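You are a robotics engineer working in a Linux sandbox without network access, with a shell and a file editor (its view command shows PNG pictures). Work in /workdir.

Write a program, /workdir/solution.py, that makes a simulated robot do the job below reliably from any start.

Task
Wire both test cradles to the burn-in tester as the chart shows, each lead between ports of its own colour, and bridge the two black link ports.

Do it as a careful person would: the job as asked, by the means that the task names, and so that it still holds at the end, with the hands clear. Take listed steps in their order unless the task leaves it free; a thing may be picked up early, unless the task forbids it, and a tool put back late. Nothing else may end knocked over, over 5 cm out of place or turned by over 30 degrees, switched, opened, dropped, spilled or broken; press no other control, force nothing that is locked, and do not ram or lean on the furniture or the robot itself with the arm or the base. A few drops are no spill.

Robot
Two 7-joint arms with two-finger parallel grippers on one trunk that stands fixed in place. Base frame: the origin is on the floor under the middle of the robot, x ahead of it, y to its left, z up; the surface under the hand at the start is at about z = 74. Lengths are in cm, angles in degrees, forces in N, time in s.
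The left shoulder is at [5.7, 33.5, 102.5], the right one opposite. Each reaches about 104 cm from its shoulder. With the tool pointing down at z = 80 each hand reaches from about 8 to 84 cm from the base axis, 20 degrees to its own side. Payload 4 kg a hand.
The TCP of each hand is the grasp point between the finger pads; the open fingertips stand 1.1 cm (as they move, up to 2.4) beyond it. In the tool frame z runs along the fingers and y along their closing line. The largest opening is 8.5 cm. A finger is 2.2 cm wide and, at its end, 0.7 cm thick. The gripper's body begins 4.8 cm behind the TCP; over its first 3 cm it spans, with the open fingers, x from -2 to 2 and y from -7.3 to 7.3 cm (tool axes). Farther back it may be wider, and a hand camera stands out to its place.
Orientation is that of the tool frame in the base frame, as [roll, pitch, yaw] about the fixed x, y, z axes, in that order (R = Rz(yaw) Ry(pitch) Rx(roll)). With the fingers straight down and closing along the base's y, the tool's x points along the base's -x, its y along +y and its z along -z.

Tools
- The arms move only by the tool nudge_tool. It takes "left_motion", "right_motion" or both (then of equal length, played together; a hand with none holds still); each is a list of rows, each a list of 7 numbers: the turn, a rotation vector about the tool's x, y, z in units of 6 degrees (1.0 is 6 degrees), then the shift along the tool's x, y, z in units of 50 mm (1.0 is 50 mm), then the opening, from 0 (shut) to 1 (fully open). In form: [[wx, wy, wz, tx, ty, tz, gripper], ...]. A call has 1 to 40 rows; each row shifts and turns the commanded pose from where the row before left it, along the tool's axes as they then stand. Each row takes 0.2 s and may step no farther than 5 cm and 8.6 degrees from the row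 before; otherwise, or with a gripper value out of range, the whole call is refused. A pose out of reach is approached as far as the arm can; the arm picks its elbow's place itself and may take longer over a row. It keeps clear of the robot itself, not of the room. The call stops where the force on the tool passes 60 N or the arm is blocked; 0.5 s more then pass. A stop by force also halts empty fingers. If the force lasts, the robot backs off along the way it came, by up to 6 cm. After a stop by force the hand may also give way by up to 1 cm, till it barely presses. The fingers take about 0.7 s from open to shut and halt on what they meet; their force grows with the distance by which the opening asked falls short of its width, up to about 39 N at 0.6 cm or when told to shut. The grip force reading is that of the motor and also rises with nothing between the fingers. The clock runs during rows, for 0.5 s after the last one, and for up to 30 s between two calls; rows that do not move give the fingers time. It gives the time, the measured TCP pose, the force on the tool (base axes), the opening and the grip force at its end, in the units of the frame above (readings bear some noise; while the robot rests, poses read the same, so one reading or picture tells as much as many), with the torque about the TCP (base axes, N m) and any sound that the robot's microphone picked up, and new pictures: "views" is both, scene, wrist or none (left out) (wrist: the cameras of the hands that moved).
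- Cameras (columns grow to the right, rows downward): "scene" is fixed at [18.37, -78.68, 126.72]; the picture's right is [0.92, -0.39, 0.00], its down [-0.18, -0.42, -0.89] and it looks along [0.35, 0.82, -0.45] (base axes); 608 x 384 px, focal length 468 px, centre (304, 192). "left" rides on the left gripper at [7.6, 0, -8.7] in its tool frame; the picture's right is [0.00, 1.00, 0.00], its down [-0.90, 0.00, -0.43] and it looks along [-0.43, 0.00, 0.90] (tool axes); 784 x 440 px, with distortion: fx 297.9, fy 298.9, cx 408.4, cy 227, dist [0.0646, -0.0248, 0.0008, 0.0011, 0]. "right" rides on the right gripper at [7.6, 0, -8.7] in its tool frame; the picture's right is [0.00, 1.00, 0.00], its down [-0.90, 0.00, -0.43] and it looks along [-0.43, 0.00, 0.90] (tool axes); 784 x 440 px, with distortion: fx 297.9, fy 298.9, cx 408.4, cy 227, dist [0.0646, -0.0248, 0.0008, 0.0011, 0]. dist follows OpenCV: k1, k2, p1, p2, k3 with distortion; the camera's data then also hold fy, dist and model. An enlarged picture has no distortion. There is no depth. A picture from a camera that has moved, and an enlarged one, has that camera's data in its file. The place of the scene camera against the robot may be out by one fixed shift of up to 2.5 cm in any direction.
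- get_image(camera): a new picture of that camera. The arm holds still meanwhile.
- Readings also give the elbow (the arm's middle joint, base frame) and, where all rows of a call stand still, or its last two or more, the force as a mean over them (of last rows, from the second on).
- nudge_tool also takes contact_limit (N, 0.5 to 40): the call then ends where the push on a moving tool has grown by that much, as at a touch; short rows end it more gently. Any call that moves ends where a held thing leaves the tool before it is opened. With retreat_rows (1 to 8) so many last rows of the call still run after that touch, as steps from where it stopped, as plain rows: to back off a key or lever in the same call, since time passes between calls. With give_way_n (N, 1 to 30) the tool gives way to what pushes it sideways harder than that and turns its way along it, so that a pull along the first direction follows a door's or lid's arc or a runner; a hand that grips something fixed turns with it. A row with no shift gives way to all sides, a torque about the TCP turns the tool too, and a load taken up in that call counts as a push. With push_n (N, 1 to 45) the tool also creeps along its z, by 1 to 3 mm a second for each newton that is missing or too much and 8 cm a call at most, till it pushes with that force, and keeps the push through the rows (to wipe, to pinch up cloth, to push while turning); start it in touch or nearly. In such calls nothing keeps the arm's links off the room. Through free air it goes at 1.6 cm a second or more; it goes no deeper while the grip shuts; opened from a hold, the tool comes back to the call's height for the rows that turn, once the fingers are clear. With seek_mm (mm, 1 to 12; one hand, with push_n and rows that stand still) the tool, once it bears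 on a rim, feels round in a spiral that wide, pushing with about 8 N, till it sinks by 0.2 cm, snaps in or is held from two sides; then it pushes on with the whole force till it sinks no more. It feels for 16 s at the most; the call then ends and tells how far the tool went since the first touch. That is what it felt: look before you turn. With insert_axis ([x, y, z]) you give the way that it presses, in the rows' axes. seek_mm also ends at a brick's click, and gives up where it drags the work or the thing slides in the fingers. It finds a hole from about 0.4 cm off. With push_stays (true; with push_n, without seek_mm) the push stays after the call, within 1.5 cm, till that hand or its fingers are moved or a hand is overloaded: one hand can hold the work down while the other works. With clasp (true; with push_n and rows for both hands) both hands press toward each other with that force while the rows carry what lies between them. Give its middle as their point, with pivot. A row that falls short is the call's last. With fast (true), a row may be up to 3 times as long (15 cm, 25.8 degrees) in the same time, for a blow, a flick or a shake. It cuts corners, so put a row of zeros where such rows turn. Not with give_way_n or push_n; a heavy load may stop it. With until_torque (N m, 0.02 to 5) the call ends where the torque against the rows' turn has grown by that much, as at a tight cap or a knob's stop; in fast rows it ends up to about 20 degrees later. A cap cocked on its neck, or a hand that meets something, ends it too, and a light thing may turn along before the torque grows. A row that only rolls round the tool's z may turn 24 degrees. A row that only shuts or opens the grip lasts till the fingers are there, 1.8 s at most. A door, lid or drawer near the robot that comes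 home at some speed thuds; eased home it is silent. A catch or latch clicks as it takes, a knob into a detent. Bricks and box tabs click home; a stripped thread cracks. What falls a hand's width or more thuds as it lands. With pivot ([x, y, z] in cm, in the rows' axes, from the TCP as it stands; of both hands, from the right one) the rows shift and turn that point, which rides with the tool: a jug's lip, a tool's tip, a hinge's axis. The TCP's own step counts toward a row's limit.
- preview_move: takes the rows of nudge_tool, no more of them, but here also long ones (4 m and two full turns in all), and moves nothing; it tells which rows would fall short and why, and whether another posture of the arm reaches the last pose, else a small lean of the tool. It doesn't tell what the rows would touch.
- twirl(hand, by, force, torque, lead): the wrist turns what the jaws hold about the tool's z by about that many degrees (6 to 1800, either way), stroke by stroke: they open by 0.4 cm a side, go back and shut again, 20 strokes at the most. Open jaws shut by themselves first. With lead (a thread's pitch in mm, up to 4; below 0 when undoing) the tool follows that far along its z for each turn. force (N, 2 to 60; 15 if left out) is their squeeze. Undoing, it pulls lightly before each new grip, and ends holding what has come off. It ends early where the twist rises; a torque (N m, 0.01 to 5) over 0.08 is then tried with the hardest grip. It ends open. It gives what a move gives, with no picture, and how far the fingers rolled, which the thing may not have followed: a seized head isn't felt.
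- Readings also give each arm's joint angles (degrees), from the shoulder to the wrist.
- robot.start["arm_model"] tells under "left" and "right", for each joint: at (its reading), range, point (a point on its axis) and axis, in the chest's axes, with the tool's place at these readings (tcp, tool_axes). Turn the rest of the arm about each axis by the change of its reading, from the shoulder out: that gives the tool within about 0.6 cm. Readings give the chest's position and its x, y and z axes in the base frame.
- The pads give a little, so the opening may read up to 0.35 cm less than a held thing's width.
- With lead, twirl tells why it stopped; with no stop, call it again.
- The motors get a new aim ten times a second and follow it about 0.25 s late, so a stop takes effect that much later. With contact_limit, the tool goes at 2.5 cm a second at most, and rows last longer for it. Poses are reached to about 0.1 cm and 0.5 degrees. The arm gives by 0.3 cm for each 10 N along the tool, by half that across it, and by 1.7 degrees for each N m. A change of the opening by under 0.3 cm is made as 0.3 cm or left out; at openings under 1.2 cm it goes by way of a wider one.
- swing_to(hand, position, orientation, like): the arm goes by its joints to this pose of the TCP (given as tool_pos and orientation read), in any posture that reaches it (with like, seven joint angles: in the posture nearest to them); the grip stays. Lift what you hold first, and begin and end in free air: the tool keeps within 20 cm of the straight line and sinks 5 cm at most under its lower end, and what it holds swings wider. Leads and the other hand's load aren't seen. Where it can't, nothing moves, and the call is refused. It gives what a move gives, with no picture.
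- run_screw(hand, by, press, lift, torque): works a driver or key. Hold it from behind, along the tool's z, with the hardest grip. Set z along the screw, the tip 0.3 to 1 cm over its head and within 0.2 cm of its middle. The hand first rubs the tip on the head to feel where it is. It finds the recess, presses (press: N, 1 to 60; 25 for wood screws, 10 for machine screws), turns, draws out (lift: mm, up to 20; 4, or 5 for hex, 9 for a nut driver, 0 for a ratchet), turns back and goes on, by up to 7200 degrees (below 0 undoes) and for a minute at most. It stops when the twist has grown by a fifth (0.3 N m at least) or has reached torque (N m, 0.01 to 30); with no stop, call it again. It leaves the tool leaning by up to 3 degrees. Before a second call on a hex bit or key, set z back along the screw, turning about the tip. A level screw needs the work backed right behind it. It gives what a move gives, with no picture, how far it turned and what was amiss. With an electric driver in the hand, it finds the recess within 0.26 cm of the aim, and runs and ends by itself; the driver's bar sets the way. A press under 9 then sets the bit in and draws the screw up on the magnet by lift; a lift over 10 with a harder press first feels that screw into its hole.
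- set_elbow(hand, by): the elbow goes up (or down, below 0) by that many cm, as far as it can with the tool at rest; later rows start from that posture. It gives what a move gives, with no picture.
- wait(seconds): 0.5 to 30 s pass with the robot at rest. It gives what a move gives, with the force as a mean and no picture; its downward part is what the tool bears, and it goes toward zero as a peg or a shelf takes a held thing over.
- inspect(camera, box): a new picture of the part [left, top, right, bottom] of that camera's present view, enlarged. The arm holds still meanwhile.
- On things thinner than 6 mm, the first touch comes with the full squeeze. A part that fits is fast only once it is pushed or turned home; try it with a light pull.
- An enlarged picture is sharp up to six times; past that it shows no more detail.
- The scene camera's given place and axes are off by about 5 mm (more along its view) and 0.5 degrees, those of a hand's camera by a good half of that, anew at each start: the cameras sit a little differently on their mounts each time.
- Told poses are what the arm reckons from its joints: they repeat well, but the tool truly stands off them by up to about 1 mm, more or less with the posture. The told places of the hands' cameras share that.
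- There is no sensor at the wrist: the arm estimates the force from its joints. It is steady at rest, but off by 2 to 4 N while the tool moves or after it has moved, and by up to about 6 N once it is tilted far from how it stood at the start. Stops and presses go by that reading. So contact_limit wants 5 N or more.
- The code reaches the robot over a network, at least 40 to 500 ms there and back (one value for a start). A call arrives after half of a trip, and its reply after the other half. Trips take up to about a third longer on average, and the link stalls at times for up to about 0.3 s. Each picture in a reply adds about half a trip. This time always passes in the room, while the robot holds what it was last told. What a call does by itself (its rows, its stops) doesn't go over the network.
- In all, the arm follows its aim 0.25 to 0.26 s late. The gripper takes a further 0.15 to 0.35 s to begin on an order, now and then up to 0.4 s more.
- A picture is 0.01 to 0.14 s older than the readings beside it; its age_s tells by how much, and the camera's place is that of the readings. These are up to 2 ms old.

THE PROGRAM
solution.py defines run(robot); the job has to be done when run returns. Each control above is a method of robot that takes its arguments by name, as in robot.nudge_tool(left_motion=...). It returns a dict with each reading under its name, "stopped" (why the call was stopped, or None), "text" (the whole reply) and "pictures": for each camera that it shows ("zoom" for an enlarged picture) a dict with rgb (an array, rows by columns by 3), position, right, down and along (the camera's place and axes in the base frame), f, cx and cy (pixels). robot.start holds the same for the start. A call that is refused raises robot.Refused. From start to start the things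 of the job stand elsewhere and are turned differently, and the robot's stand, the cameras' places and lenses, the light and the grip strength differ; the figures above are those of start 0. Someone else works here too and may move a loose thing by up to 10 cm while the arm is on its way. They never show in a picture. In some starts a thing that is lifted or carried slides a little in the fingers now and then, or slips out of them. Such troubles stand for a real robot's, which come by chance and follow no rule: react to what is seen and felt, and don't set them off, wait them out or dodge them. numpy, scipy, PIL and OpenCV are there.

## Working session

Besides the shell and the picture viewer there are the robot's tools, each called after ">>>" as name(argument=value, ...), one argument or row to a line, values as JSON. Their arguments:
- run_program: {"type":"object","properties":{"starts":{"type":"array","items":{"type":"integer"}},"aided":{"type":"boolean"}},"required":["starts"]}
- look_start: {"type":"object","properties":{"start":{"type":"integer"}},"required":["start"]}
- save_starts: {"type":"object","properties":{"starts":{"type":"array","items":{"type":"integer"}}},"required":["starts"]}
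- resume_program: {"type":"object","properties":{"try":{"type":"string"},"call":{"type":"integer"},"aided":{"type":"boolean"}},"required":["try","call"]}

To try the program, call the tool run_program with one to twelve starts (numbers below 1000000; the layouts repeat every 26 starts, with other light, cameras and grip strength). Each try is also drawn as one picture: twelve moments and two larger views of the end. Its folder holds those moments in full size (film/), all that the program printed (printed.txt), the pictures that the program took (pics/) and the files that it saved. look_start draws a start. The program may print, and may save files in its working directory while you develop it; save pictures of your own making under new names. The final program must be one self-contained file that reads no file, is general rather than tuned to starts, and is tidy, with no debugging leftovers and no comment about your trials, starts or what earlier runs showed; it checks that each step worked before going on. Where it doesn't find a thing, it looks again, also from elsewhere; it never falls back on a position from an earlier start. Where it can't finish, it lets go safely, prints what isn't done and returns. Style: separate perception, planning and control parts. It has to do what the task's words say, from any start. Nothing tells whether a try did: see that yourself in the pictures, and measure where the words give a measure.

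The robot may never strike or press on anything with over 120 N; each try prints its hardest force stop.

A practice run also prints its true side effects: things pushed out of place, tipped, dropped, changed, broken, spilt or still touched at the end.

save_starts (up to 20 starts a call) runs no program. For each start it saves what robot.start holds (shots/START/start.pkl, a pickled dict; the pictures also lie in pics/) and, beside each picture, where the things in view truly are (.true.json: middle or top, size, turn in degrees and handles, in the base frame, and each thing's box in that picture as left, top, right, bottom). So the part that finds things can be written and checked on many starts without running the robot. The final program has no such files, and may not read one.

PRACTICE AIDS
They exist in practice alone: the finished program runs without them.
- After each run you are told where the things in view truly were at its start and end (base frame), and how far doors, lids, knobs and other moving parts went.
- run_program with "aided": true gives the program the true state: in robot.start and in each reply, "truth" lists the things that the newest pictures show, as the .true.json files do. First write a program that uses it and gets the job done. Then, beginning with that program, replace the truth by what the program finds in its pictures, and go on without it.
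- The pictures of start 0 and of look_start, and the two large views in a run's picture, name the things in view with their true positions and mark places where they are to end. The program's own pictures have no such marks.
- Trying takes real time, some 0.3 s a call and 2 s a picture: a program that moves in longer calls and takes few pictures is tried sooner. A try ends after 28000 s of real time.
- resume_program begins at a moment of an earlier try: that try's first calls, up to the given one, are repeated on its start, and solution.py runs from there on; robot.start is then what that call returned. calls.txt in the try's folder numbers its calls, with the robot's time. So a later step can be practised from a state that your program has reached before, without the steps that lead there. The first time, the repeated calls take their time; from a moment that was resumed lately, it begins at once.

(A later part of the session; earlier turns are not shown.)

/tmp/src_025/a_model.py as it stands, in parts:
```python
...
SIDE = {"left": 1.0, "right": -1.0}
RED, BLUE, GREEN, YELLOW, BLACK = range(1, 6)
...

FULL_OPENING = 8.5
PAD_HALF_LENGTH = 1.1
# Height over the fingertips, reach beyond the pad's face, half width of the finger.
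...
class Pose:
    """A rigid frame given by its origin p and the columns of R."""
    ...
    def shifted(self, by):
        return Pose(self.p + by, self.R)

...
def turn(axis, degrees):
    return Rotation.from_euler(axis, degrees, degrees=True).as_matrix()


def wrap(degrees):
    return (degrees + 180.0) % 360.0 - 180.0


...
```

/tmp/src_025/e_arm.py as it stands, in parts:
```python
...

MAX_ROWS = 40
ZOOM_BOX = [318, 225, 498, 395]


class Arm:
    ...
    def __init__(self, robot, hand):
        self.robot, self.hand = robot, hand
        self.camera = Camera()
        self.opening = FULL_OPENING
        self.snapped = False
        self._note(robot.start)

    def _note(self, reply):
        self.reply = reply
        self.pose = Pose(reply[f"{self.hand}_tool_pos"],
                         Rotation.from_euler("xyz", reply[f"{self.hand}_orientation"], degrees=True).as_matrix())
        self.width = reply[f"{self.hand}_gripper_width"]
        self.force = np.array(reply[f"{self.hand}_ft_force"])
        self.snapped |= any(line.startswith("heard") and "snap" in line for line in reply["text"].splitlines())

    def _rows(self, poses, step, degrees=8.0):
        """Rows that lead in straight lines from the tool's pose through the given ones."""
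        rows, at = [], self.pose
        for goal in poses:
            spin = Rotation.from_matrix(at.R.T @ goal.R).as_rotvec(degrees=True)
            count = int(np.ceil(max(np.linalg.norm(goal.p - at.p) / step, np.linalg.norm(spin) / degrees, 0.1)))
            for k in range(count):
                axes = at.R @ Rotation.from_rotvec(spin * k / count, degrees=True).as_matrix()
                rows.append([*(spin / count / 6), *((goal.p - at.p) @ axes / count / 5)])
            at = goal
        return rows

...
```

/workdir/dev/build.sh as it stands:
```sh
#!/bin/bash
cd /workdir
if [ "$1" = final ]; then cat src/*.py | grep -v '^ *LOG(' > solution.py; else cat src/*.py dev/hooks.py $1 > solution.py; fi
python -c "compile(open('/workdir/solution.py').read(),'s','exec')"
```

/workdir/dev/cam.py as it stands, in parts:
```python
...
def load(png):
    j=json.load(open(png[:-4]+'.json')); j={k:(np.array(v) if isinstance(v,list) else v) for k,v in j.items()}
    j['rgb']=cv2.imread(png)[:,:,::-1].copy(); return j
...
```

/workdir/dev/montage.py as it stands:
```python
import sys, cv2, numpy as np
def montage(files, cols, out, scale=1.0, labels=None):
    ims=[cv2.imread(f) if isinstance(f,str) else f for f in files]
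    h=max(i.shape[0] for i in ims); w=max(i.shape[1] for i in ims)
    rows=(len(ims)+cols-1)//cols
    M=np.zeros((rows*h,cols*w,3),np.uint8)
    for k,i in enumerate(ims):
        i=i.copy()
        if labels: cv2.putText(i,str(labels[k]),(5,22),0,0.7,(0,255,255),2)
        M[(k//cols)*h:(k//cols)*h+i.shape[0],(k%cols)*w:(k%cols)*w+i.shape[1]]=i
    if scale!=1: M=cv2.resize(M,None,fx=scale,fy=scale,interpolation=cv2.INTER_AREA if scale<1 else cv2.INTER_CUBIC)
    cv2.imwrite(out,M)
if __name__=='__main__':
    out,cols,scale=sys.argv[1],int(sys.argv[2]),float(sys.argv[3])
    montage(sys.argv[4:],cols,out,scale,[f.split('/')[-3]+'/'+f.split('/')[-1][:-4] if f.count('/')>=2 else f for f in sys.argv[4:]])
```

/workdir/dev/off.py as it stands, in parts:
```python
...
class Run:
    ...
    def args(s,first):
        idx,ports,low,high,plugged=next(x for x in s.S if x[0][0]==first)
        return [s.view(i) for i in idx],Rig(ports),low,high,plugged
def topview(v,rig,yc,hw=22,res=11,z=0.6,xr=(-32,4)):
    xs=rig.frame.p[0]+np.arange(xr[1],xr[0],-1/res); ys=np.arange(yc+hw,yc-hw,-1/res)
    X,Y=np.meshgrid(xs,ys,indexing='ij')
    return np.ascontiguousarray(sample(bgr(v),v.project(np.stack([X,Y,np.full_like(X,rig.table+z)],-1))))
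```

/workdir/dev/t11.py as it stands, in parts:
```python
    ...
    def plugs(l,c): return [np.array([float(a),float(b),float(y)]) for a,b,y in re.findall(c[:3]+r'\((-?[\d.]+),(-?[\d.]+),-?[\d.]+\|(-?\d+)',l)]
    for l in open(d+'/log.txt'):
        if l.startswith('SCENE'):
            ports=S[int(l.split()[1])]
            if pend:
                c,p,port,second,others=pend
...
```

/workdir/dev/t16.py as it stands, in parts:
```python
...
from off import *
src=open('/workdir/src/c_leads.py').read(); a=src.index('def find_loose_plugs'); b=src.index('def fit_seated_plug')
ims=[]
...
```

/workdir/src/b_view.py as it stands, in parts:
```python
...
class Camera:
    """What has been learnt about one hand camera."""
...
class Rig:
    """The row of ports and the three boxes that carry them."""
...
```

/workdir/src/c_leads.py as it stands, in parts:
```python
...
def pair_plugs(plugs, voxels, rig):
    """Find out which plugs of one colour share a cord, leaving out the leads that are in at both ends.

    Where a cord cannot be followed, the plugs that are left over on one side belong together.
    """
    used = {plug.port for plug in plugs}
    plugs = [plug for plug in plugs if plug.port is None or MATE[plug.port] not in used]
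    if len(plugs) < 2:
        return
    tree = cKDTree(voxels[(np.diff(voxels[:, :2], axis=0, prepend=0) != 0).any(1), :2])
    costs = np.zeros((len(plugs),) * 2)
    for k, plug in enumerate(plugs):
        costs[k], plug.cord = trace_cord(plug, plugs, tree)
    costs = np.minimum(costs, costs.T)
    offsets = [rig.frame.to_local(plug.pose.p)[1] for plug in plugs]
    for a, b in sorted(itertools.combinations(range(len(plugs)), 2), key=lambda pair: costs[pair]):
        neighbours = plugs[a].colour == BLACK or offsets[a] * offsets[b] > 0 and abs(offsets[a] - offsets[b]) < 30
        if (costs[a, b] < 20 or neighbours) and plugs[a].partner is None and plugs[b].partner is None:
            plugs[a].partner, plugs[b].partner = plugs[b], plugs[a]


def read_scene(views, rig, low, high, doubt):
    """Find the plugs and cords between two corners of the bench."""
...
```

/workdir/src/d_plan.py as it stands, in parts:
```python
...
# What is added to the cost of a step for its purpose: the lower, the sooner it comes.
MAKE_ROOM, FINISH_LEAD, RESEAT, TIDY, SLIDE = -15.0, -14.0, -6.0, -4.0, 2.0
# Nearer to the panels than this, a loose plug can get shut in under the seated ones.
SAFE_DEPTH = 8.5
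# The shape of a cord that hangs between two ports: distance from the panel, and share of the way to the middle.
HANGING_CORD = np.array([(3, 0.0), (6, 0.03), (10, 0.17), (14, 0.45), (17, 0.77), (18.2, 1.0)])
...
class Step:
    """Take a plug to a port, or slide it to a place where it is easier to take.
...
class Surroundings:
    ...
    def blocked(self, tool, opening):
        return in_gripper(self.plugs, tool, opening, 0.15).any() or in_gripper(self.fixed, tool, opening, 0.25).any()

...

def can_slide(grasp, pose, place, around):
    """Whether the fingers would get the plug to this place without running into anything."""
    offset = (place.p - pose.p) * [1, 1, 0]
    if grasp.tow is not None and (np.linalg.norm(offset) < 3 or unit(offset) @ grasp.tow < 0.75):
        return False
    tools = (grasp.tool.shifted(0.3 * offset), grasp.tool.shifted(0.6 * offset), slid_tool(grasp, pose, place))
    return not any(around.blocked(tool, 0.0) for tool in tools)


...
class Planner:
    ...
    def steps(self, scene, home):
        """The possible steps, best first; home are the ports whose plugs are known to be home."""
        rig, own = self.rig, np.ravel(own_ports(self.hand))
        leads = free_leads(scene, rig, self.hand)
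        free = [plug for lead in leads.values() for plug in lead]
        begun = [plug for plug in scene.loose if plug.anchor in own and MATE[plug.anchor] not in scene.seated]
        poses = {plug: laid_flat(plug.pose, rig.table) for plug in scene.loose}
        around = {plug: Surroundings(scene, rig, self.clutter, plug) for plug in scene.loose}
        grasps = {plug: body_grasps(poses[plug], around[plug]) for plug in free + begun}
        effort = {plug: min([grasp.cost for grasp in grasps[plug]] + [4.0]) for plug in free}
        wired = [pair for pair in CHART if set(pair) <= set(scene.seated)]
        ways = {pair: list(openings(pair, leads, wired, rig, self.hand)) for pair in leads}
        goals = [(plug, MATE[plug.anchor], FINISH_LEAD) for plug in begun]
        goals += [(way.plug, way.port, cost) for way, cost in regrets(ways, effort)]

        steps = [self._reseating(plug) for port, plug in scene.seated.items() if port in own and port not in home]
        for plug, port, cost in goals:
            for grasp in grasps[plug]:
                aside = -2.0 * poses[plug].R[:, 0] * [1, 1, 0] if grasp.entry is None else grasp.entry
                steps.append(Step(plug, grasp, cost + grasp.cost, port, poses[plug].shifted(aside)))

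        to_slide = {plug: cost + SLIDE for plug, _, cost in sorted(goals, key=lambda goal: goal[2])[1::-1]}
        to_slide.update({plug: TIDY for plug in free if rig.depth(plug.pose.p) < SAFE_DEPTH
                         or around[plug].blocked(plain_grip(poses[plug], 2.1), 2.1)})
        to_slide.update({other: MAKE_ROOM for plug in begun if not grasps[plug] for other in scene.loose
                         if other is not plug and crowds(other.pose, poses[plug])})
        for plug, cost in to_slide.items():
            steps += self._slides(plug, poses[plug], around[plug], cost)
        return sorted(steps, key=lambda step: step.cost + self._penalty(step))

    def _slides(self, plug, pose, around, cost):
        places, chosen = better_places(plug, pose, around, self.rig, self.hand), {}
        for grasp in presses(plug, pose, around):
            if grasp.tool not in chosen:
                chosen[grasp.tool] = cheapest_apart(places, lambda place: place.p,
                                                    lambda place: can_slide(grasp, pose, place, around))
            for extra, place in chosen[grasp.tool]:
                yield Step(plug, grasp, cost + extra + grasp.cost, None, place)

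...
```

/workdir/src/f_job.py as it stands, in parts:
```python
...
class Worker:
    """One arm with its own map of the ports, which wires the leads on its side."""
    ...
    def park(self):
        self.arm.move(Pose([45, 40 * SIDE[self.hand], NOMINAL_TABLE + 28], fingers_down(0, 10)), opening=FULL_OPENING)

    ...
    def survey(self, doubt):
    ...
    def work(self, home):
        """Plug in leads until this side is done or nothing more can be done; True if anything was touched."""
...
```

View /workdir/view/m1.png

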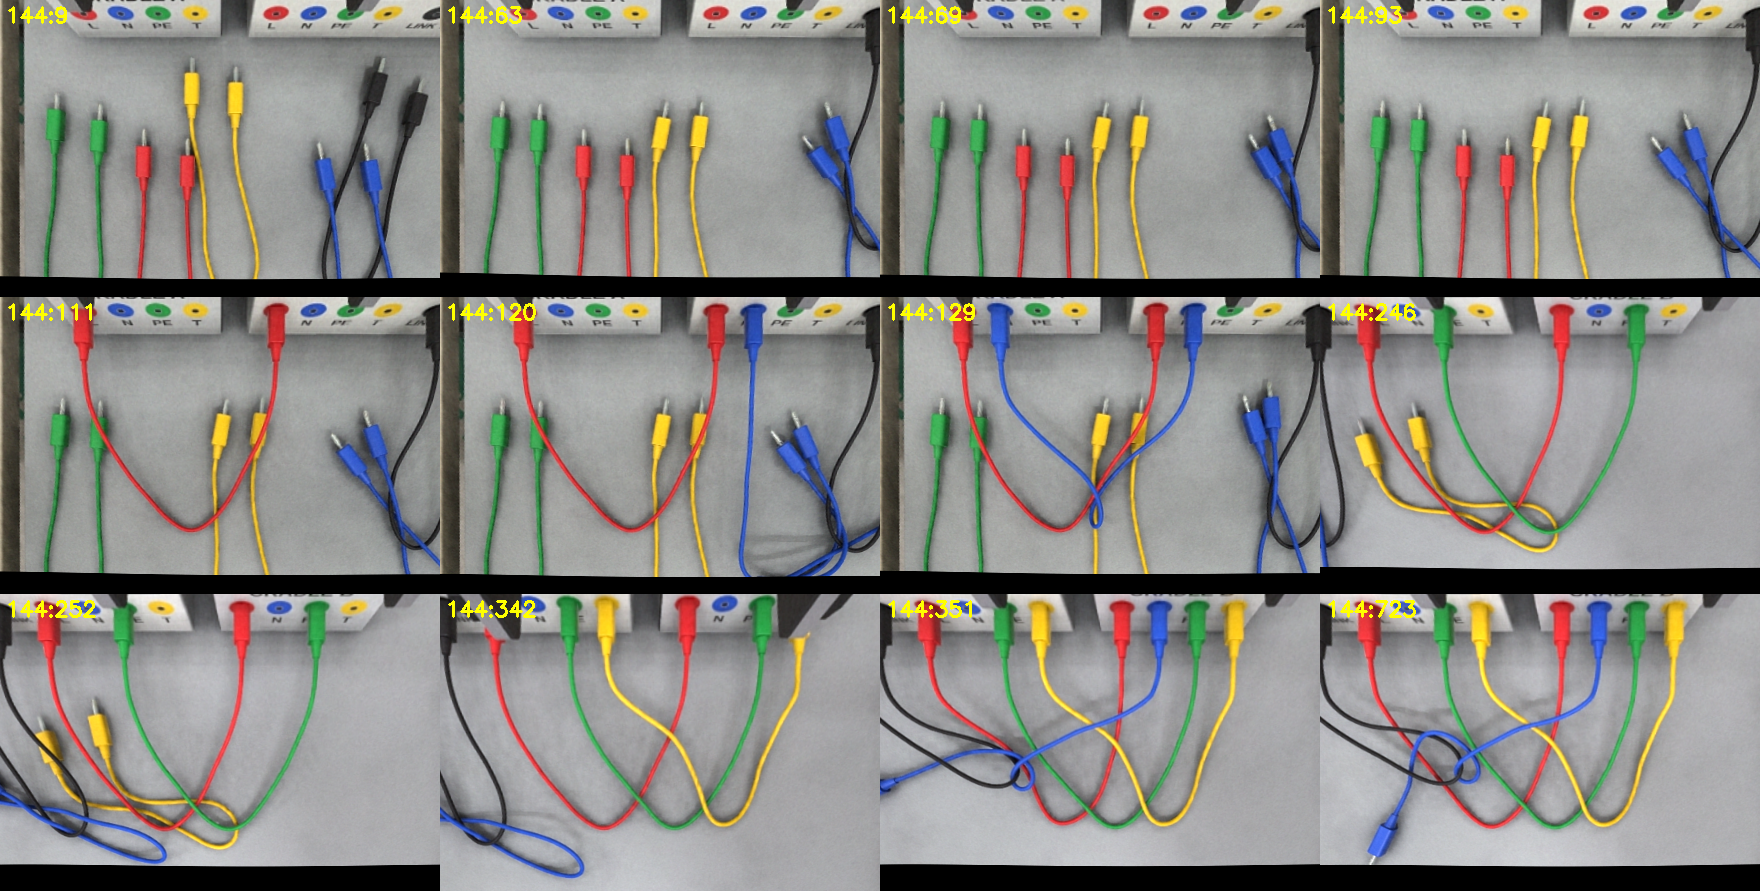

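```bash
cd /workdir/dev && awk '/^SCENE 723 /,/^SCENE 734 /' ../runs/026_start144/log.txt | cut -c1-200 | head -24; cat off.py; python - <<'EOF'
import pickle
s=pickle.load(open('/workdir/shots/0/start.pkl','rb'))
for h in ('left','right'):
    m=s['arm_model'][h]
    print(h,[ (j['at'],j['range']) for j in (m['joints'] if 'joints' in m else m)] if not isinstance(m,dict) or 'joints' in m else m.keys())
EOF
```

```text
SCENE 723 cpu 3.99 wall 78402 blu(50.2,4.0,0.9|152 q0.97)
OUT
  plan cpu 0.59 512
STEP blue [50.17, 4.01, 74.87] 153 port 11 cost -12.2 1.8 open 3.6 tip 0.07 entry None place [51.95, 3.1, 74.64] tow False rank 40
   mv r t 4604.1 23 {} [52.96, 3.81, 87.6] [-179.9, 10.2, 0.5] F [-2.1, 0.5, 0.8] w 3.67 j7 -29.3 []
   mv r t 4608.5 10 {'contact_limit': 9.0} [51.32, 3.87, 78.22] [-179.9, 9.9, 1.0] F [-3.5, -1.1, 0.9] w 3.67 j7 -27.9 []
   mv r t 4609.6 2 {} [51.33, 3.83, 78.23] [-179.9, 9.9, 1.0] F [-3.7, -0.7, 0.8] w 3.67 j7 -27.8 []
  ready 729 q 1.0 [0.1, 0.05, -0.0] -0.97
   mv r t 4611.4 4 {'contact_limit': 9.0} [50.79, 3.78, 76.62] [-179.9, 10.0, 0.0] F [-2.3, 0.3, 0.8] w 3.67 j7 -28.4 []
   mv r t 4613.4 2 {} [50.81, 3.77, 76.61] [-179.9, 9.9, 0.0] F [-2.3, 0.2, 0.6] w 1.32 j7 -28.4 []
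   mv r t 4617.0 8 {'contact_limit': 12.0} [52.01, 3.73, 83.63] [-179.9, 9.9, 0.0] F [-2.8, -0.6, 1.2] w 1.32 j7 -29.5 []
  sight 730 q 0.7 [0.04, 0.01, 0.01] [0.0, -0.27, -0.0]
   mv r t 4625.1 28 {'contact_limit': 12.0} [64.4, 0.13, 80.07] [-179.7, 9.5, -178.4] F [-3.9, 1.1, 1.1] w 1.32 j7 -174.5 []
  sight 731 q 0.7 [-0.04, -0.02, -0.0] [0.0, -0.29, -0.02]
  hole [374.42, 317.37]
   mv r t 4627.5 2 {'contact_limit': 9.0} [65.09, 0.1, 80.23] [179.7, 9.8, -179.4] F [-1.5, 0.5, 0.2] w 1.32 j7 -175.3 []
   mv r t 4628.3 6 {'contact_limit': 9.0} [65.08, 0.1, 80.22] [179.7, 9.8, -179.3] F [-1.3, 0.7, 0.4] w 1.32 j7 -175.3 []
  gap 0.65 [-1.3, 0.7, 0.4]
   mv r t 4641.0 4 {'push_n': 12, 'seek_mm': 4, 'insert_axis': [-0.9853348721231525, -0.013065130979415964, 0.17013080888111273]} [65.42, 0.23, 80.19] [179.8, 9.8, -178.8] F [-3.1, -0.1, 2.4] w 1.27 j
  seek gap 0.31
   mv r t 4642.2 3 {} [64.45, 0.18, 80.19] [179.9, 9.8, -179.3] F [-2.4, 0.6, 2.6] w 1.27 j7 -174.7 []
  sight 732 q 0.7 [-0.02, 0.01, -0.01] [0.0, -0.13, -0.01]
  hole [374.28, 309.71]
   mv r t 4643.8 2 {'contact_limit': 9.0} [65.07, 0.1, 80.15] [179.7, 9.3, -179.3] F [-4.6, 1.4, 2.1] w 1.27 j7 -175.4 []
import sys,glob,json,os,time
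sys.path.insert(0,'/workdir/dev')
import cam as _cam
from montage import montage
LOG=lambda *a:None; _n=[0]
for _f in sorted(glob.glob('/workdir/src/*.py')): exec(compile(open(_f).read(),_f,'exec'))
np.set_printoptions(precision=2,suppress=True,linewidth=160)
def files(run): return [f for f in sorted(glob.glob(f'/workdir/runs/{run}/pics/*.png'),key=lambda f:(int(f.split('/')[-1].split('_')[0]),f)) if '/000_' not in f]
_a=np.radians(25.53)
MOUNT=Pose([7.6,0,-8.69],np.array([[0,1,0],[-np.cos(_a),0,-np.sin(_a)],[-np.sin(_a),0,np.cos(_a)]]).T)
def mkview(f,camera,opening=8.5):
    p=_cam.load(f); told=Pose(p['position'],np.column_stack([p['right'],p['down'],p['along']]))
    return View(p,camera,told@MOUNT.inverse(),opening)
PAL=np.zeros((256,3),np.uint8); PAL[0]=(200,200,200); PAL[1]=(0,0,255);PAL[2]=(255,0,0);PAL[3]=(0,180,0);PAL[4]=(0,220,255);PAL[5]=(0,0,0);PAL[9]=(255,0,255)
def bgr(v): return np.ascontiguousarray((v.rgb*140).clip(0,255).astype(np.uint8)[:,:,::-1])
def calib006(s):
    F=files(f'006_start{s}'); cams={'left':Camera(),'right':Camera()}
    rig0=find_rig(mkview(F[0],cams['left'])); out={}
    for h,o in(('left',1),('right',12)):
        if h=='right': mkview(F[20],cams[h])
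        vs=[mkview(f,cams[h]) for f in F[o:o+7]]
        e,rig,sup=calibrate(vs,rig0); cams[h].mount_error=e
        out[h]=(cams[h],rig,sup,F[o:o+11])
    return out
def draw_scene(sc,rig,low,high,clutter=None,res=12):
    W,H=int((high[1]-low[1])*res),int((high[0]-low[0])*res); im=np.full((H,W,3),225,np.uint8)
    px=lambda P:np.column_stack([(high[1]-P[:,1])*res,(high[0]-P[:,0])*res]).astype(int)
    P=sc.cords[np.argsort(sc.cords[:,2])]
    if clutter is not None:
        for q in px(clutter): cv2.circle(im,tuple(q),2,(200,120,200),-1)
    for q,p in zip(px(P),P):
        c=cv2.applyColorMap(np.uint8([[np.clip((p[2]-rig.table)/5*255,0,255)]]),cv2.COLORMAP_JET)[0,0]
        cv2.rectangle(im,tuple(q-1),tuple(q+1),tuple(map(int,c)),-1)
    for q in px(rig.ports): cv2.circle(im,tuple(q),3,(0,0,0),1)
    for p in sc.plugs:
        o=px(p.pose.to_world([[1.4,.65,0],[1.4,0,0],[3,0,0],[1.4,0,0],[1.4,-.65,0],[-1.4,-.65,0],[-1.4,.65,0]])); cv2.polylines(im,[o.astype(np.int32)],True,(255,0,255),1)
        if p.partner is not None: cv2.line(im,*map(tuple,px(np.array([p.pose.p,p.partner.pose.p]))),(255,200,0),1)
    return im
import pickle
def _loadall(f):
    out=[]
    with open(f,'rb') as fh:
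        while True:
            try: out.append(pickle.load(fh))
            except EOFError: return out
class Run:
    def __init__(s,name):
        s.name=name; d=f'/workdir/runs/{name}'; s.F=files(name); s.V=_loadall(d+'/views.pkl'); s.S=_loadall(d+'/scenes.pkl')
    def view(s,i):
        _,e,tc,p,R,o=s.V[i]; v=View(_cam.load(s.F[i]),Camera(e,tc),Pose(p,R),o); v.index=i; return v
    def args(s,first):
        idx,ports,low,high,plugged=next(x for x in s.S if x[0][0]==first)
        return [s.view(i) for i in idx],Rig(ports),low,high,plugged
def topview(v,rig,yc,hw=22,res=11,z=0.6,xr=(-32,4)):
    xs=rig.frame.p[0]+np.arange(xr[1],xr[0],-1/res); ys=np.arange(yc+hw,yc-hw,-1/res)
    X,Y=np.meshgrid(xs,ys,indexing='ij')
    return np.ascontiguousarray(sample(bgr(v),v.project(np.stack([X,Y,np.full_like(X,rig.table+z)],-1))))
left dict_keys(['at', 'range', 'point', 'axis', 'slides', 'tcp', 'tool_axes'])
right dict_keys(['at', 'range', 'point', 'axis', 'slides', 'tcp', 'tool_axes'])
```

```bash
cd /workdir/dev && python - <<'EOF'
import pickle
s=pickle.load(open('/workdir/shots/0/start.pkl','rb'))
print(s['arm_model']['right']['range'])
from off import *
import off
R=Run('026_start144')
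_tc=off.trace_cord
def tc(plug,others,tree):
    a,b=_tc(plug,others,tree)
    if plug.colour==BLUE: print('   ',plug.pose.p[:2],plug.port,a)
    return a,b
off.trace_cord=tc
ims=[]
for i in (9,63,93,111):
    v,rig,low,high,d=R.args(i); print(i)
    sc=off.read_scene(v,rig,low,high,d)
    j=min(v,key=lambda w:np.linalg.norm(w.tool.p[:2]-[rig.frame.p[0]-21,rig.frame.p[1]-6]))
    ims.append(topview(j,rig,rig.frame.p[1]-2,18,11,0.4,(-36,0)))
montage(ims,4,'/workdir/view/m1.png',1,['9','63','93','111'])
EOF
```

```text
[[-175.0, 175.0], [-126.0, 126.0], [-175.0, 175.0], [2.0, 145.0], [-175.0, 175.0], [-117.0, 117.0], [-175.0, 175.0]]
9
    [56.46 13.79] None [10.06  2.09  6.78  4.56]
    [56.59 17.97] None [ 2.06  8.11 12.18  4.45]
    [54.06 -1.09] None [29.73 41.45 10.1   2.  ]
    [55.98  2.53] None [15.17  8.85  2.05 11.49]
63
    [57.74 12.66] None [2.32 1.99 2.4  2.1 ]
    [54.08 -1.14] None [2.25 9.9  2.18 2.29]
    [56.    2.49] None [ 2.13  1.97 11.31  1.96]
    [60.25 11.69] None [2.06 2.2  2.13 2.1 ]
93
    [54.09 -1.14] None [9.56 1.96 2.37 2.34]
    [56.    2.49] None [ 2.03 11.59  1.96  2.13]
    [57.62 15.59] None [ 2.37 11.9  44.75 41.72]
    [59.31 13.49] None [2.54 2.37 2.21 2.51]
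111
    [57.62 15.61] None [44.87  2.36 12.15 41.58]
    [54.08 -1.13] None [2.17 9.75 1.81 1.87]
    [55.99  2.5 ] None [ 1.71  1.93 11.68  1.86]
    [59.31 13.5 ] None [44.69  2.27 11.96 41.32]
```

View /workdir/view/m1.png

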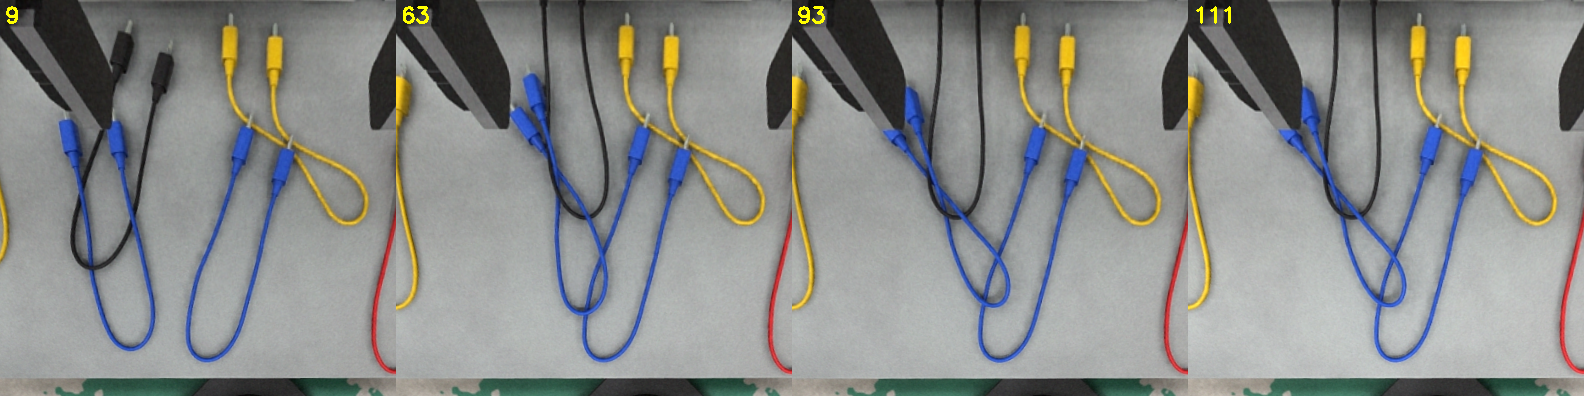

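```bash
cd /workdir && cp -r src /tmp/src_026 && python - <<'EOF'
def sub(f,a,b):
    s=open(f).read(); assert s.count(a)==1,(f,a); open(f,'w').write(s.replace(a,b))
sub('src/a_model.py','''FULL_OPENING = 8.5
''','''# The last joint's reading with the tool facing ahead, and how far from there it turns the tool inward.
WRIST_AHEAD, INWARD_LIMIT = 130.0, 80.0
FULL_OPENING = 8.5
''')
sub('src/c_leads.py','''    Where a cord cannot be followed, the plugs that are left over on one side belong together.
    """
''','''    Where cords cross, loose plugs that lie side by side are the likelier pair.
    Where a cord cannot be followed, the plugs that are left over on one side belong together.
    """
    def closeness(a, b):
        apart = np.linalg.norm(plugs[a].pose.p - plugs[b].pose.p)
        return np.clip(2 - apart / 6, 0, 1) * (plugs[a].port is None and plugs[b].port is None)

''')
sub('src/c_leads.py','''    for a, b in sorted(itertools.combinations(range(len(plugs)), 2), key=lambda pair: costs[pair]):
        neighbours = plugs[a].colour == BLACK or offsets[a] * offsets[b] > 0 and abs(offsets[a] - offsets[b]) < 30
        if (costs[a, b] < 20 or neighbours) and plugs[a].partner is None and plugs[b].partner is None:
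''','''    pairs = itertools.combinations(range(len(plugs)), 2)
    for a, b in sorted(pairs, key=lambda pair: costs[pair] - 1.5 * closeness(*pair)):
        one_side = offsets[a] * offsets[b] > 0 and abs(offsets[a] - offsets[b]) < 30
        plausible = costs[a, b] < 20 or plugs[a].colour == BLACK or one_side or closeness(a, b) == 1
        if plausible and plugs[a].partner is None and plugs[b].partner is None:
''')
sub('src/d_plan.py','''MAKE_ROOM, FINISH_LEAD, RESEAT, TIDY, SLIDE = -15.0, -14.0, -6.0, -4.0, 2.0
''','''MAKE_ROOM, FINISH_LEAD, RESEAT, TIDY, SLIDE = -15.0, -14.0, -6.0, -4.0, 2.0
# What is added if the plug has to be turned the long way round, which puts a twist in its cord.
TWIST = 8.0
''')
sub('src/d_plan.py','''def can_slide(grasp, pose, place, around):
''','''def long_way_round(tool, hand):
    """Whether the wrist reaches this pose only by turning outward by more than half a turn."""
    return SIDE[hand] * tool.yaw < -INWARD_LIMIT


def can_slide(grasp, pose, place, around, hand):
''')
sub('src/d_plan.py','''    return not any(around.blocked(tool, 0.0) for tool in tools)
''','''    return not any(long_way_round(tool, hand) or around.blocked(tool, 0.0) for tool in tools)
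''')
sub('src/d_plan.py','can_slide(grasp, pose, place, around))','can_slide(grasp, pose, place, around, self.hand))')
sub('src/d_plan.py','''                steps.append(Step(plug, grasp, cost + grasp.cost, port, poses[plug].shifted(aside)))
''','''                twist = TWIST * long_way_round(grasp.tool, self.hand)
                steps.append(Step(plug, grasp, cost + grasp.cost + twist, port, poses[plug].shifted(aside)))
''')
sub('src/e_arm.py','''        self.force = np.array(reply[f"{self.hand}_ft_force"])
''','''        self.force = np.array(reply[f"{self.hand}_ft_force"])
        self.wrist = reply[f"{self.hand}_joint angles"][6]
''')
sub('src/e_arm.py','''    def _rows(self, poses, step, degrees=8.0):
''','''    def _within_wrist_range(self, poses):
        """The poses, with others put in between where the wrist has to turn the long way round."""
        side, at = SIDE[self.hand], self.pose
        outward = WRIST_AHEAD - self.wrist
        outward += wrap(side * at.yaw - outward)
        for goal in poses:
            by = wrap(side * goal.yaw - outward)
            if abs(by) > 30 and not 0 <= outward + by + INWARD_LIMIT < 360:
                by -= 360 * np.sign(by)
                yield Pose((at.p + goal.p) / 2, turn("z", side * by / 2) @ at.R)
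            yield goal
            at, outward = goal, outward + by

    def _rows(self, poses, step, degrees=8.0):
''')
sub('src/e_arm.py','''        for goal in poses:
            spin =''','''        for goal in self._within_wrist_range(poses):
            spin =''')
EOF
cat dev/x4.py; cat dev/ctx_013_start127.py | cut -c1-200 | head; cat dev/call.py; grep -h "   mv" runs/02[56]*/log.txt | python -c "
import sys,re,numpy as np
L={'l':[],'r':[]}
for l in sys.stdin:
    m=re.search(r'mv (\w) .*\] \[(\S+), (\S+), (\S+)\] F .* j7 (\S+)',l)
    if not m: continue
    s=1 if m[1]=='l' else -1
    yaw=(float(m[4])+180+180)%360-180
    L[m[1]].append((s*yaw,float(m[5])))
for h in L:
    a=np.array(L[h]); d=((130-a[:,1])-a[:,0]+180)%360-180
    print(h,np.percentile(d,[0,0.1,1,50,99,99.9,100]),np.percentile(a[:,0],[0,0.1,1,99,99.9,100]))
"
```

```text
STEPS_PER_TURN=2
def run(robot):
    w=Worker(robot,'left'); w.rig=Rig(PORTS); w.arm.camera=Camera(np.array(ERR),np.array(TC))
    home=set(w.survey(0).seated)
    w.work(home); w.park()

PORTS=[[69.4855, 38.5702, 78.2381], [69.4841, 35.5654, 78.2372], [69.4807, 32.5616, 78.2365], [69.4786, 29.559, 78.2377], [69.4697, 23.0473, 78.232], [69.4689, 20.0423, 78.2336], [69.4658, 17.0397, 78
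ERR=[0.3039, -0.5072, 0.3516, 0.045, -0.5358, 0.1812]
TC=[129.0, 129.0, 137.0]
import sys,re
# call.py run pattern : the call number of the last move before the log line that starts with the pattern
run,pat=sys.argv[1:3]; t=None
for l in open(f'/workdir/runs/{run}/log.txt'):
    if l.startswith('   mv'): t=float(l.split()[3])
    if l.strip().startswith(pat): break
print([l.strip() for l in open(f'/workdir/runs/{run}/calls.txt') if abs(float(l.split()[1])-t)<0.35])
l [-180.   -179.66 -174.5     1.3   175.2   179.48  179.9 ] [-72.6  -69.48 -48.5   62.1   87.6   91.7 ]
r [-123.4     -82.3955  -54.       -2.2      28.3      62.7865   67.7   ] [-152.8    -150.6775  -51.985    68.855   105.7955  180.    ]
```

```bash
cd /workdir && python - <<'EOF'
import re,glob,numpy as np,pickle
for f in sorted(glob.glob('runs/02[56]*/log.txt')+glob.glob('runs/01[13]*/log.txt')):
    L={'l':[],'r':[]}
    for l in open(f):
        m=re.search(r'mv (\w) .*\] \[(\S+), (\S+), (\S+)\] F .* j7 (\S+)',l)
        if not m: continue
        s=1 if m[1]=='l' else -1
        yaw=(float(m[4])+360)%360-180
        L[m[1]].append((((130-float(m[5]))-s*yaw+180)%360-180,float(m[5])))
    out=[]
    for h in L:
        a=np.array(L[h]); bad=np.flatnonzero(abs(a[:,0])>65)
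        if len(bad): out.append(f'{h} n={len(bad)}/{len(a)} first {bad[0]} j7 {a[bad,1].min()}..{a[bad,1].max()}')
    if out: print(f,out)
for s in range(26):
    st=pickle.load(open(f'shots/{s}/start.pkl','rb'))
    if abs(st['left_joint angles'][6]-135)>15 or abs(st['right_joint angles'][6]-135)>15: print(s,st['left_joint angles'],st['right_joint angles'],st['left_orientation'],st['right_orientation'])
EOF
```

```text
runs/011_start105/log.txt ['l n=1/325 first 1 j7 34.9..34.9', 'r n=1/193 first 1 j7 62.2..62.2']
runs/011_start106/log.txt ['r n=1/273 first 1 j7 63.9..63.9']
runs/011_start109/log.txt ['l n=1/427 first 1 j7 62.5..62.5']
runs/011_start110/log.txt ['l n=1/279 first 1 j7 56.6..56.6']
runs/011_start113/log.txt ['l n=215/230 first 0 j7 -175.1..-87.1']
runs/011_start115/log.txt ['l n=406/408 first 0 j7 -175.6..-80.9']
runs/011_start116/log.txt ['l n=1/388 first 1 j7 50.8..50.8']
runs/013_start120/log.txt ['r n=1/1680 first 1 j7 64.8..64.8']
runs/013_start121/log.txt ['r n=1/274 first 1 j7 63.7..63.7']
runs/013_start122/log.txt ['r n=1/233 first 1 j7 63.6..63.6']
runs/013_start125/log.txt ['l n=1/330 first 2 j7 63.9..63.9']
runs/013_start126/log.txt ['r n=1/218 first 1 j7 64.4..64.4']
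runs/013_start128/log.txt ['l n=765/765 first 0 j7 -156.2..-5.2']
runs/025_start131/log.txt ['r n=1/233 first 1 j7 62.2..62.2']
runs/026_start144/log.txt ['l n=354/354 first 0 j7 -160.8..0.7', 'r n=9/1183 first 1084 j7 -147.6..-106.7']
runs/026_start150/log.txt ['l n=370/370 first 0 j7 -156.1..13.0']
1 [30.7, 23.6, 59.0, 87.5, -20.4, 80.4, -150.5] [16.7, 22.2, -22.4, 77.1, 8.4, 82.3, 141.2] [180.0, 0.1, -180.0] [180.0, 0.0, 179.9]
5 [-4.4, 19.9, -22.6, 86.2, 7.8, 75.4, 161.3] [-13.3, 17.2, -48.5, 86.3, 12.8, 82.2, 144.3] [-180.0, 0.1, 179.8] [179.8, 0.0, 179.9]
6 [-5.4, 18.7, -21.8, 87.0, 7.0, 75.6, 163.0] [14.5, 21.5, -25.7, 70.9, 9.2, 89.6, 141.3] [180.0, 0.0, 179.9] [-180.0, 0.0, -180.0]
11 [15.4, 18.2, 34.8, 87.3, -10.5, 77.8, -159.6] [15.1, 20.6, -23.6, 70.7, 8.1, 90.1, 142.6] [180.0, 0.0, 179.9] [179.9, 0.1, 179.9]
13 [-9.9, 15.6, -21.9, 89.1, 5.9, 76.4, 167.4] [1.8, 16.9, -33.8, 76.1, 9.4, 89.7, 145.5] [180.0, 0.0, -180.0] [180.0, 0.0, 180.0]
15 [3.0, 9.3, -20.4, 82.9, 3.2, 88.3, 156.9] [5.1, 17.6, -31.3, 73.7, 9.0, 91.0, 144.9] [180.0, 0.0, -180.0] [179.9, 0.1, 179.9]
16 [-10.4, 23.2, -33.8, 86.5, 13.2, 74.3, 155.1] [-21.5, 32.6, -53.2, 80.9, 26.1, 79.3, 148.0] [180.0, 0.0, -180.0] [-180.0, 0.0, 180.0]
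18 [-7.7, 25.2, -35.1, 82.3, 14.6, 76.9, 151.9] [-28.2, 29.4, -63.9, 83.4, 26.5, 83.3, 144.3] [-180.0, 0.0, 180.0] [180.0, 0.2, 180.0]
22 [2.6, 13.0, -24.8, 89.2, 5.5, 79.0, 152.2] [-13.6, 30.1, -49.8, 79.9, 22.8, 80.4, 143.8] [180.0, 0.0, 180.0] [180.0, -0.1, 179.9]
24 [-28.3, 17.7, -46.6, 84.4, 12.8, 83.4, 161.7] [6.3, 21.9, -34.3, 80.7, 12.4, 81.1, 139.4] [180.0, 0.0, 180.0] [-179.9, 0.1, -180.0]
25 [-17.7, 24.6, -46.6, 80.9, 17.7, 82.0, 151.3] [-13.0, 28.3, -46.5, 80.3, 20.5, 80.0, 146.4] [-180.0, 0.0, -180.0] [180.0, 0.0, 180.0]
```

```bash
cd /workdir && python - <<'EOF'
def sub(f,a,b):
    s=open(f).read(); assert s.count(a)==1,(f,a); open(f,'w').write(s.replace(a,b))
sub('src/a_model.py','''# The last joint's reading with the tool facing ahead, and how far from there it turns the tool inward.
WRIST_AHEAD, INWARD_LIMIT = 130.0, 80.0
FULL_OPENING = 8.5
''','''# How far the wrist turns the tool inward from straight ahead; the rest of the circle lies outward.
INWARD_LIMIT = 80.0
FULL_OPENING = 8.5
''')
sub('src/e_arm.py','''        self.wrist = reply[f"{self.hand}_joint angles"][6]
''','''        self.outward += wrap(SIDE[self.hand] * self.pose.yaw - self.outward)
''')
sub('src/e_arm.py','''        self.snapped = False
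''','''        self.outward = 0.0
        self.snapped = False
''')
sub('src/e_arm.py','''        side, at = SIDE[self.hand], self.pose
        outward = WRIST_AHEAD - self.wrist
        outward += wrap(side * at.yaw - outward)
''','''        side, at, outward = SIDE[self.hand], self.pose, self.outward
''')
sub('src/e_arm.py','degrees=8.0','degrees=ROW_TURN')
sub('src/e_arm.py','''MAX_ROWS = 40
''','''MAX_ROWS = 40
# One call turns the tool by less than half a turn, so that the readings tell which way round it went.
ROW_TURN = 170 / MAX_ROWS
''')
EOF
cd dev; python - <<'EOF'
from off import *
R=Run('026_start144')
idx,ports,low,high,d=next(x for x in R.S if x[0][0]==351)
_,e,tc,p,Rr,o=R.V[351]
open('ctx_144.py','w').write(f'''
PORTS={np.round(ports,4).tolist()}
ERR={np.round(e,4).tolist()}
TC={np.round(tc,1).tolist()}
STEPS_PER_TURN=10
def run(robot):
    w=Worker(robot,'right'); w.rig=Rig(PORTS); w.arm.camera=Camera(np.array(ERR),np.array(TC))
    home=set(w.survey(0).seated)
    w.work(home); w.park()
''')
for i in (63,93,111,120):
    sc=read_scene(*R.args(i))
    print(i,[(p.pose.p[:2].round(),None if p.partner is None else p.partner.pose.p[:2].round()) for p in sc.plugs if p.colour==BLUE])
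EOF
python call.py 026_start144 "SCENE 351"; ./build.sh dev/ctx_144.py; grep -m3 "mv l" ../runs/026_start144/log.txt | cut -c1-200
```

```text
63 [(array([58., 13.]), array([60., 12.])), (array([54., -1.]), array([56.,  2.])), (array([56.,  2.]), array([54., -1.])), (array([60., 12.]), array([58., 13.]))]
93 [(array([54., -1.]), array([56.,  2.])), (array([56.,  2.]), array([54., -1.])), (array([58., 16.]), array([59., 13.])), (array([59., 13.]), array([58., 16.]))]
111 [(array([58., 16.]), array([59., 13.])), (array([54., -1.]), array([56.,  3.])), (array([56.,  3.]), array([54., -1.])), (array([59., 13.]), array([58., 16.]))]
120 [(array([68., 20.]), array([54.,  2.])), (array([54.,  2.]), array([68., 20.])), (array([58., 16.]), array([59., 14.])), (array([59., 14.]), array([58., 16.]))]
['1073 2196.1 s nudge_tool', '1074 2196.2 s get_image']
   mv l t 1.4 2 {} [44.99, 40.01, 101.98] [-179.8, 9.9, -180.0] F [0.5, 1.1, 1.4] w 8.53 j7 -160.8 []
   mv l t 9.0 10 {} [45.98, 5.96, 97.82] [179.8, 30.1, -180.0] F [-0.4, 0.6, 1.2] w 8.53 j7 -158.4 []
   mv l t 11.6 8 {} [59.37, 26.49, 88.04] [179.9, 34.9, -179.1] F [-0.3, -0.6, 1.1] w 8.53 j7 -110.8 []
```

```bash
cd /workdir && for r in 011_start113 011_start115 013_start128 026_start144 026_start150; do echo $r $(grep -m1 "mv l" runs/$r/log.txt | grep -o "j7 \S*") $(awk '/^   mv r/{if(n>0)exit} /^STEP/{n++; printf "%s ", $NF}' runs/$r/log.txt); done; grep -h "^STEP" runs/02[56]*/log.txt | awk '{n++; if($NF>0)k++} END{print n,k}'; python - <<'EOF'
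import glob,re
for f in sorted(glob.glob('/workdir/runs/02[56]*/log.txt')+glob.glob('/workdir/runs/01[13]*/log.txt')):
    j=[float(re.search(r'j7 (\S+)',l)[1]) for l in open(f) if l.startswith('   mv l')]
    if j[0]<0: print(f,j[:12],j[-1])
EOF
```

```text
011_start113 j7 -157.8 0 0 0 0 0 17 0 0 3 0 0 0
011_start115 j7 -157.2 0 0 0 0 0 0 0 0 0 0 0 0 0 0 0 42 43 40 36 25 12 27 2 17
013_start128 j7 -148.0 0 0 0 0 0 0 0 0 0 0 0 0 0 0 0 0 0 0 0 0 0 0 0 0 0 0 0 0 0 0
026_start144 j7 -160.8 0 0 0 0 0 0 0 0 0 0 0 0 0 0 0 0 0 0 0 0 0
026_start150 j7 -147.5 0 0 0 0 0 0 0 0 0 0 0 0 0 0 0 0 0 0 0 0 0 0 0
830 72
/workdir/runs/011_start113/log.txt [-157.8, -101.5, -175.1, -87.1, -129.2, -117.2, -126.6, -139.3, -142.2, -166.4, -144.4, -136.5] -112.0
/workdir/runs/011_start115/log.txt [-157.2, -94.6, -173.6, -80.9, -128.7, -109.8, -121.8, -136.8, -139.7, -162.5, -141.3, -130.3] -114.6
/workdir/runs/013_start128/log.txt [-148.0, -156.2, -111.9, -88.8, -22.4, -55.6, -28.3, -28.9, -39.9, -63.3, -34.3, -23.4] -6.6
/workdir/runs/026_start144/log.txt [-160.8, -158.4, -110.8, -88.6, -23.9, -57.0, -30.4, -30.5, -41.7, -64.9, -34.0, -23.4] -5.7
/workdir/runs/026_start150/log.txt [-147.5, -156.1, -111.6, -89.2, -24.2, -57.4, -30.7, -30.5, -41.8, -66.4, -34.1, -22.9] -5.4
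```

>>> resume_program(
  try="026_start144",
  call=1073,
)

```text
start 144: the program ran to its end; ended at 2395 s after 97 calls; force stops 0; side effects: none; picture: runs/027_start144/film.png
truly, at the start (base frame, cm): red test lead middle [46.4, 32.7, 74.3]; red test plug middle [58.1, 34.5, 74.6], turned -91.0 degrees; red test plug middle [57.2, 30.5, 74.6], turned -91.0 degrees; blue test lead middle [45.7, 13.9, 74.4]; blue test plug middle [57.0, 17.9, 74.7], turned -79.0 degrees; blue test plug middle [56.8, 13.7, 74.7], turned -81.0 degrees; green test lead middle [49.6, 41.2, 74.3]; green test plug middle [61.4, 42.6, 74.6], turned -93.0 degrees; green test plug middle [60.4, 38.6, 74.6], turned -93.0 degrees; yellow test lead middle [53.0, 27.1, 74.3]; yellow test plug middle [64.7, 30.1, 74.6], turned -91.0 degrees; yellow test plug middle [63.8, 26.1, 74.6], turned -91.0 degrees; red test lead middle [43.5, -12.5, 74.3]; red test plug middle [55.4, -12.5, 74.6], turned -99.0 degrees; red test plug middle [54.0, -16.3, 74.6], turned -99.0 degrees; blue test lead middle [44.5, 3.9, 74.3]
truly, at the end (base frame, cm): red test lead middle [57.8, 30.9, 76.3]; red test plug middle [68.4, 38.5, 78.2], turned -90.0 degrees; red test plug middle [68.3, 23.0, 78.2], turned -90.0 degrees; blue test lead middle [65.1, -4.9, 79.6]; blue test plug middle [68.3, -15.5, 78.2], turned -91.0 degrees; blue test plug middle [68.3, 0.0, 78.2], turned -90.0 degrees; green test lead middle [57.7, 24.6, 76.5]; green test plug middle [68.3, 32.5, 78.2], turned -90.0 degrees; green test plug middle [68.3, 17.0, 78.2], turned -90.0 degrees; yellow test lead middle [57.9, 20.9, 76.1]; yellow test plug middle [68.3, 29.5, 78.2], turned -90.0 degrees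; yellow test plug middle [68.3, 14.0, 78.2], turned -90.0 degrees; red test lead middle [57.8, -5.1, 76.2]; red test plug middle [68.3, 3.0, 78.2], turned -90.0 degrees; red test plug middle [68.3, -12.5, 78.2], turned -90.0 degrees; blue test lead middle [59.1, 28.0, 76.6]
```

```bash
cd /workdir && grep -v "^  plan\|^OUT" runs/027_start144/log.txt | awk '/^STEP/{print substr($0,1,150); next} /^SCENE/{print substr($0,1,90); next} /mv/{if(p) print substr($0,1,170)} /^  ready/{p=1} /HOME/{print; p=0} /FAILED|NOTE/{print}' | tail -24
```

```text
SCENE 0 cpu 5.43 wall 81778 blu(54.6,10.8,0.8|111 q0.96)
SCENE 6 cpu 5.12 wall 81797 blu(54.6,10.8,0.8|111 q0.98)
STEP blue [54.57, 10.78, 74.82] 111 port None cost -8.59 0.11 open 0.0 tip 1.45 entry None place [54.02, 12.17, 74.64] tow False rank 0
SCENE 12 cpu 5.15 wall 81835 blu(54.5,11.2,0.8|109 q0.98)
STEP blue [54.53, 11.2, 74.79] 110 port None cost -8.6 0.1 open 0.0 tip 1.41 entry None place [53.12, 10.7, 74.64] tow False rank 0
SCENE 18 cpu 5.02 wall 81874 blu(54.5,11.0,0.8|111 q0.98)
STEP blue [54.47, 11.0, 74.81] 111 port 11 cost -6.0 0.0 open 2.6 tip 0.15 entry None place [55.19, 9.14, 74.64] tow False rank 0
   mv r t 2329.4 4 {'contact_limit': 9.0} [54.76, 10.3, 76.71] [180.0, 10.1, -67.8] F [-2.1, 0.8, 1.6] w 2.59 j7 -87.2 []
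   mv r t 2331.1 2 {} [54.75, 10.31, 76.7] [180.0, 10.1, -67.8] F [-2.2, 0.5, 1.3] w 1.27 j7 -87.2 []
   mv r t 2334.7 8 {'contact_limit': 12.0} [55.17, 9.22, 83.6] [179.9, 10.1, -67.9] F [-1.8, 0.5, 0.7] w 1.27 j7 -88.7 []
   mv r t 2349.8 65 {'contact_limit': 12.0} [64.54, 0.05, 80.31] [-179.7, 9.9, -179.9] F [-2.3, 0.4, 1.0] w 1.32 j7 137.5 []
   mv r t 2351.2 2 {'contact_limit': 9.0} [65.3, 0.02, 80.32] [179.8, 9.0, 180.0] F [-2.8, 0.8, 1.1] w 1.27 j7 139.1 []
   mv r t 2352.9 5 {'contact_limit': 9.0} [66.27, 0.05, 80.32] [-179.9, 9.3, -180.0] F [-7.3, 0.8, 3.2] w 1.27 j7 139.6 []
   mv r t 2355.2 8 {'contact_limit': 34.0} [67.38, 0.07, 80.25] [-179.4, 9.4, -179.8] F [-29.5, -5.6, 9.9] w 1.27 j7 140.5 ['heard: snap']
  HOME 11 0.01 True [-29.5, -5.6, 9.9]
NOTE snag [64.66, 0.38, 92.59] [-1.3, 4.2, -8.2]
SCENE 27 cpu 4.31 wall 82006 
```

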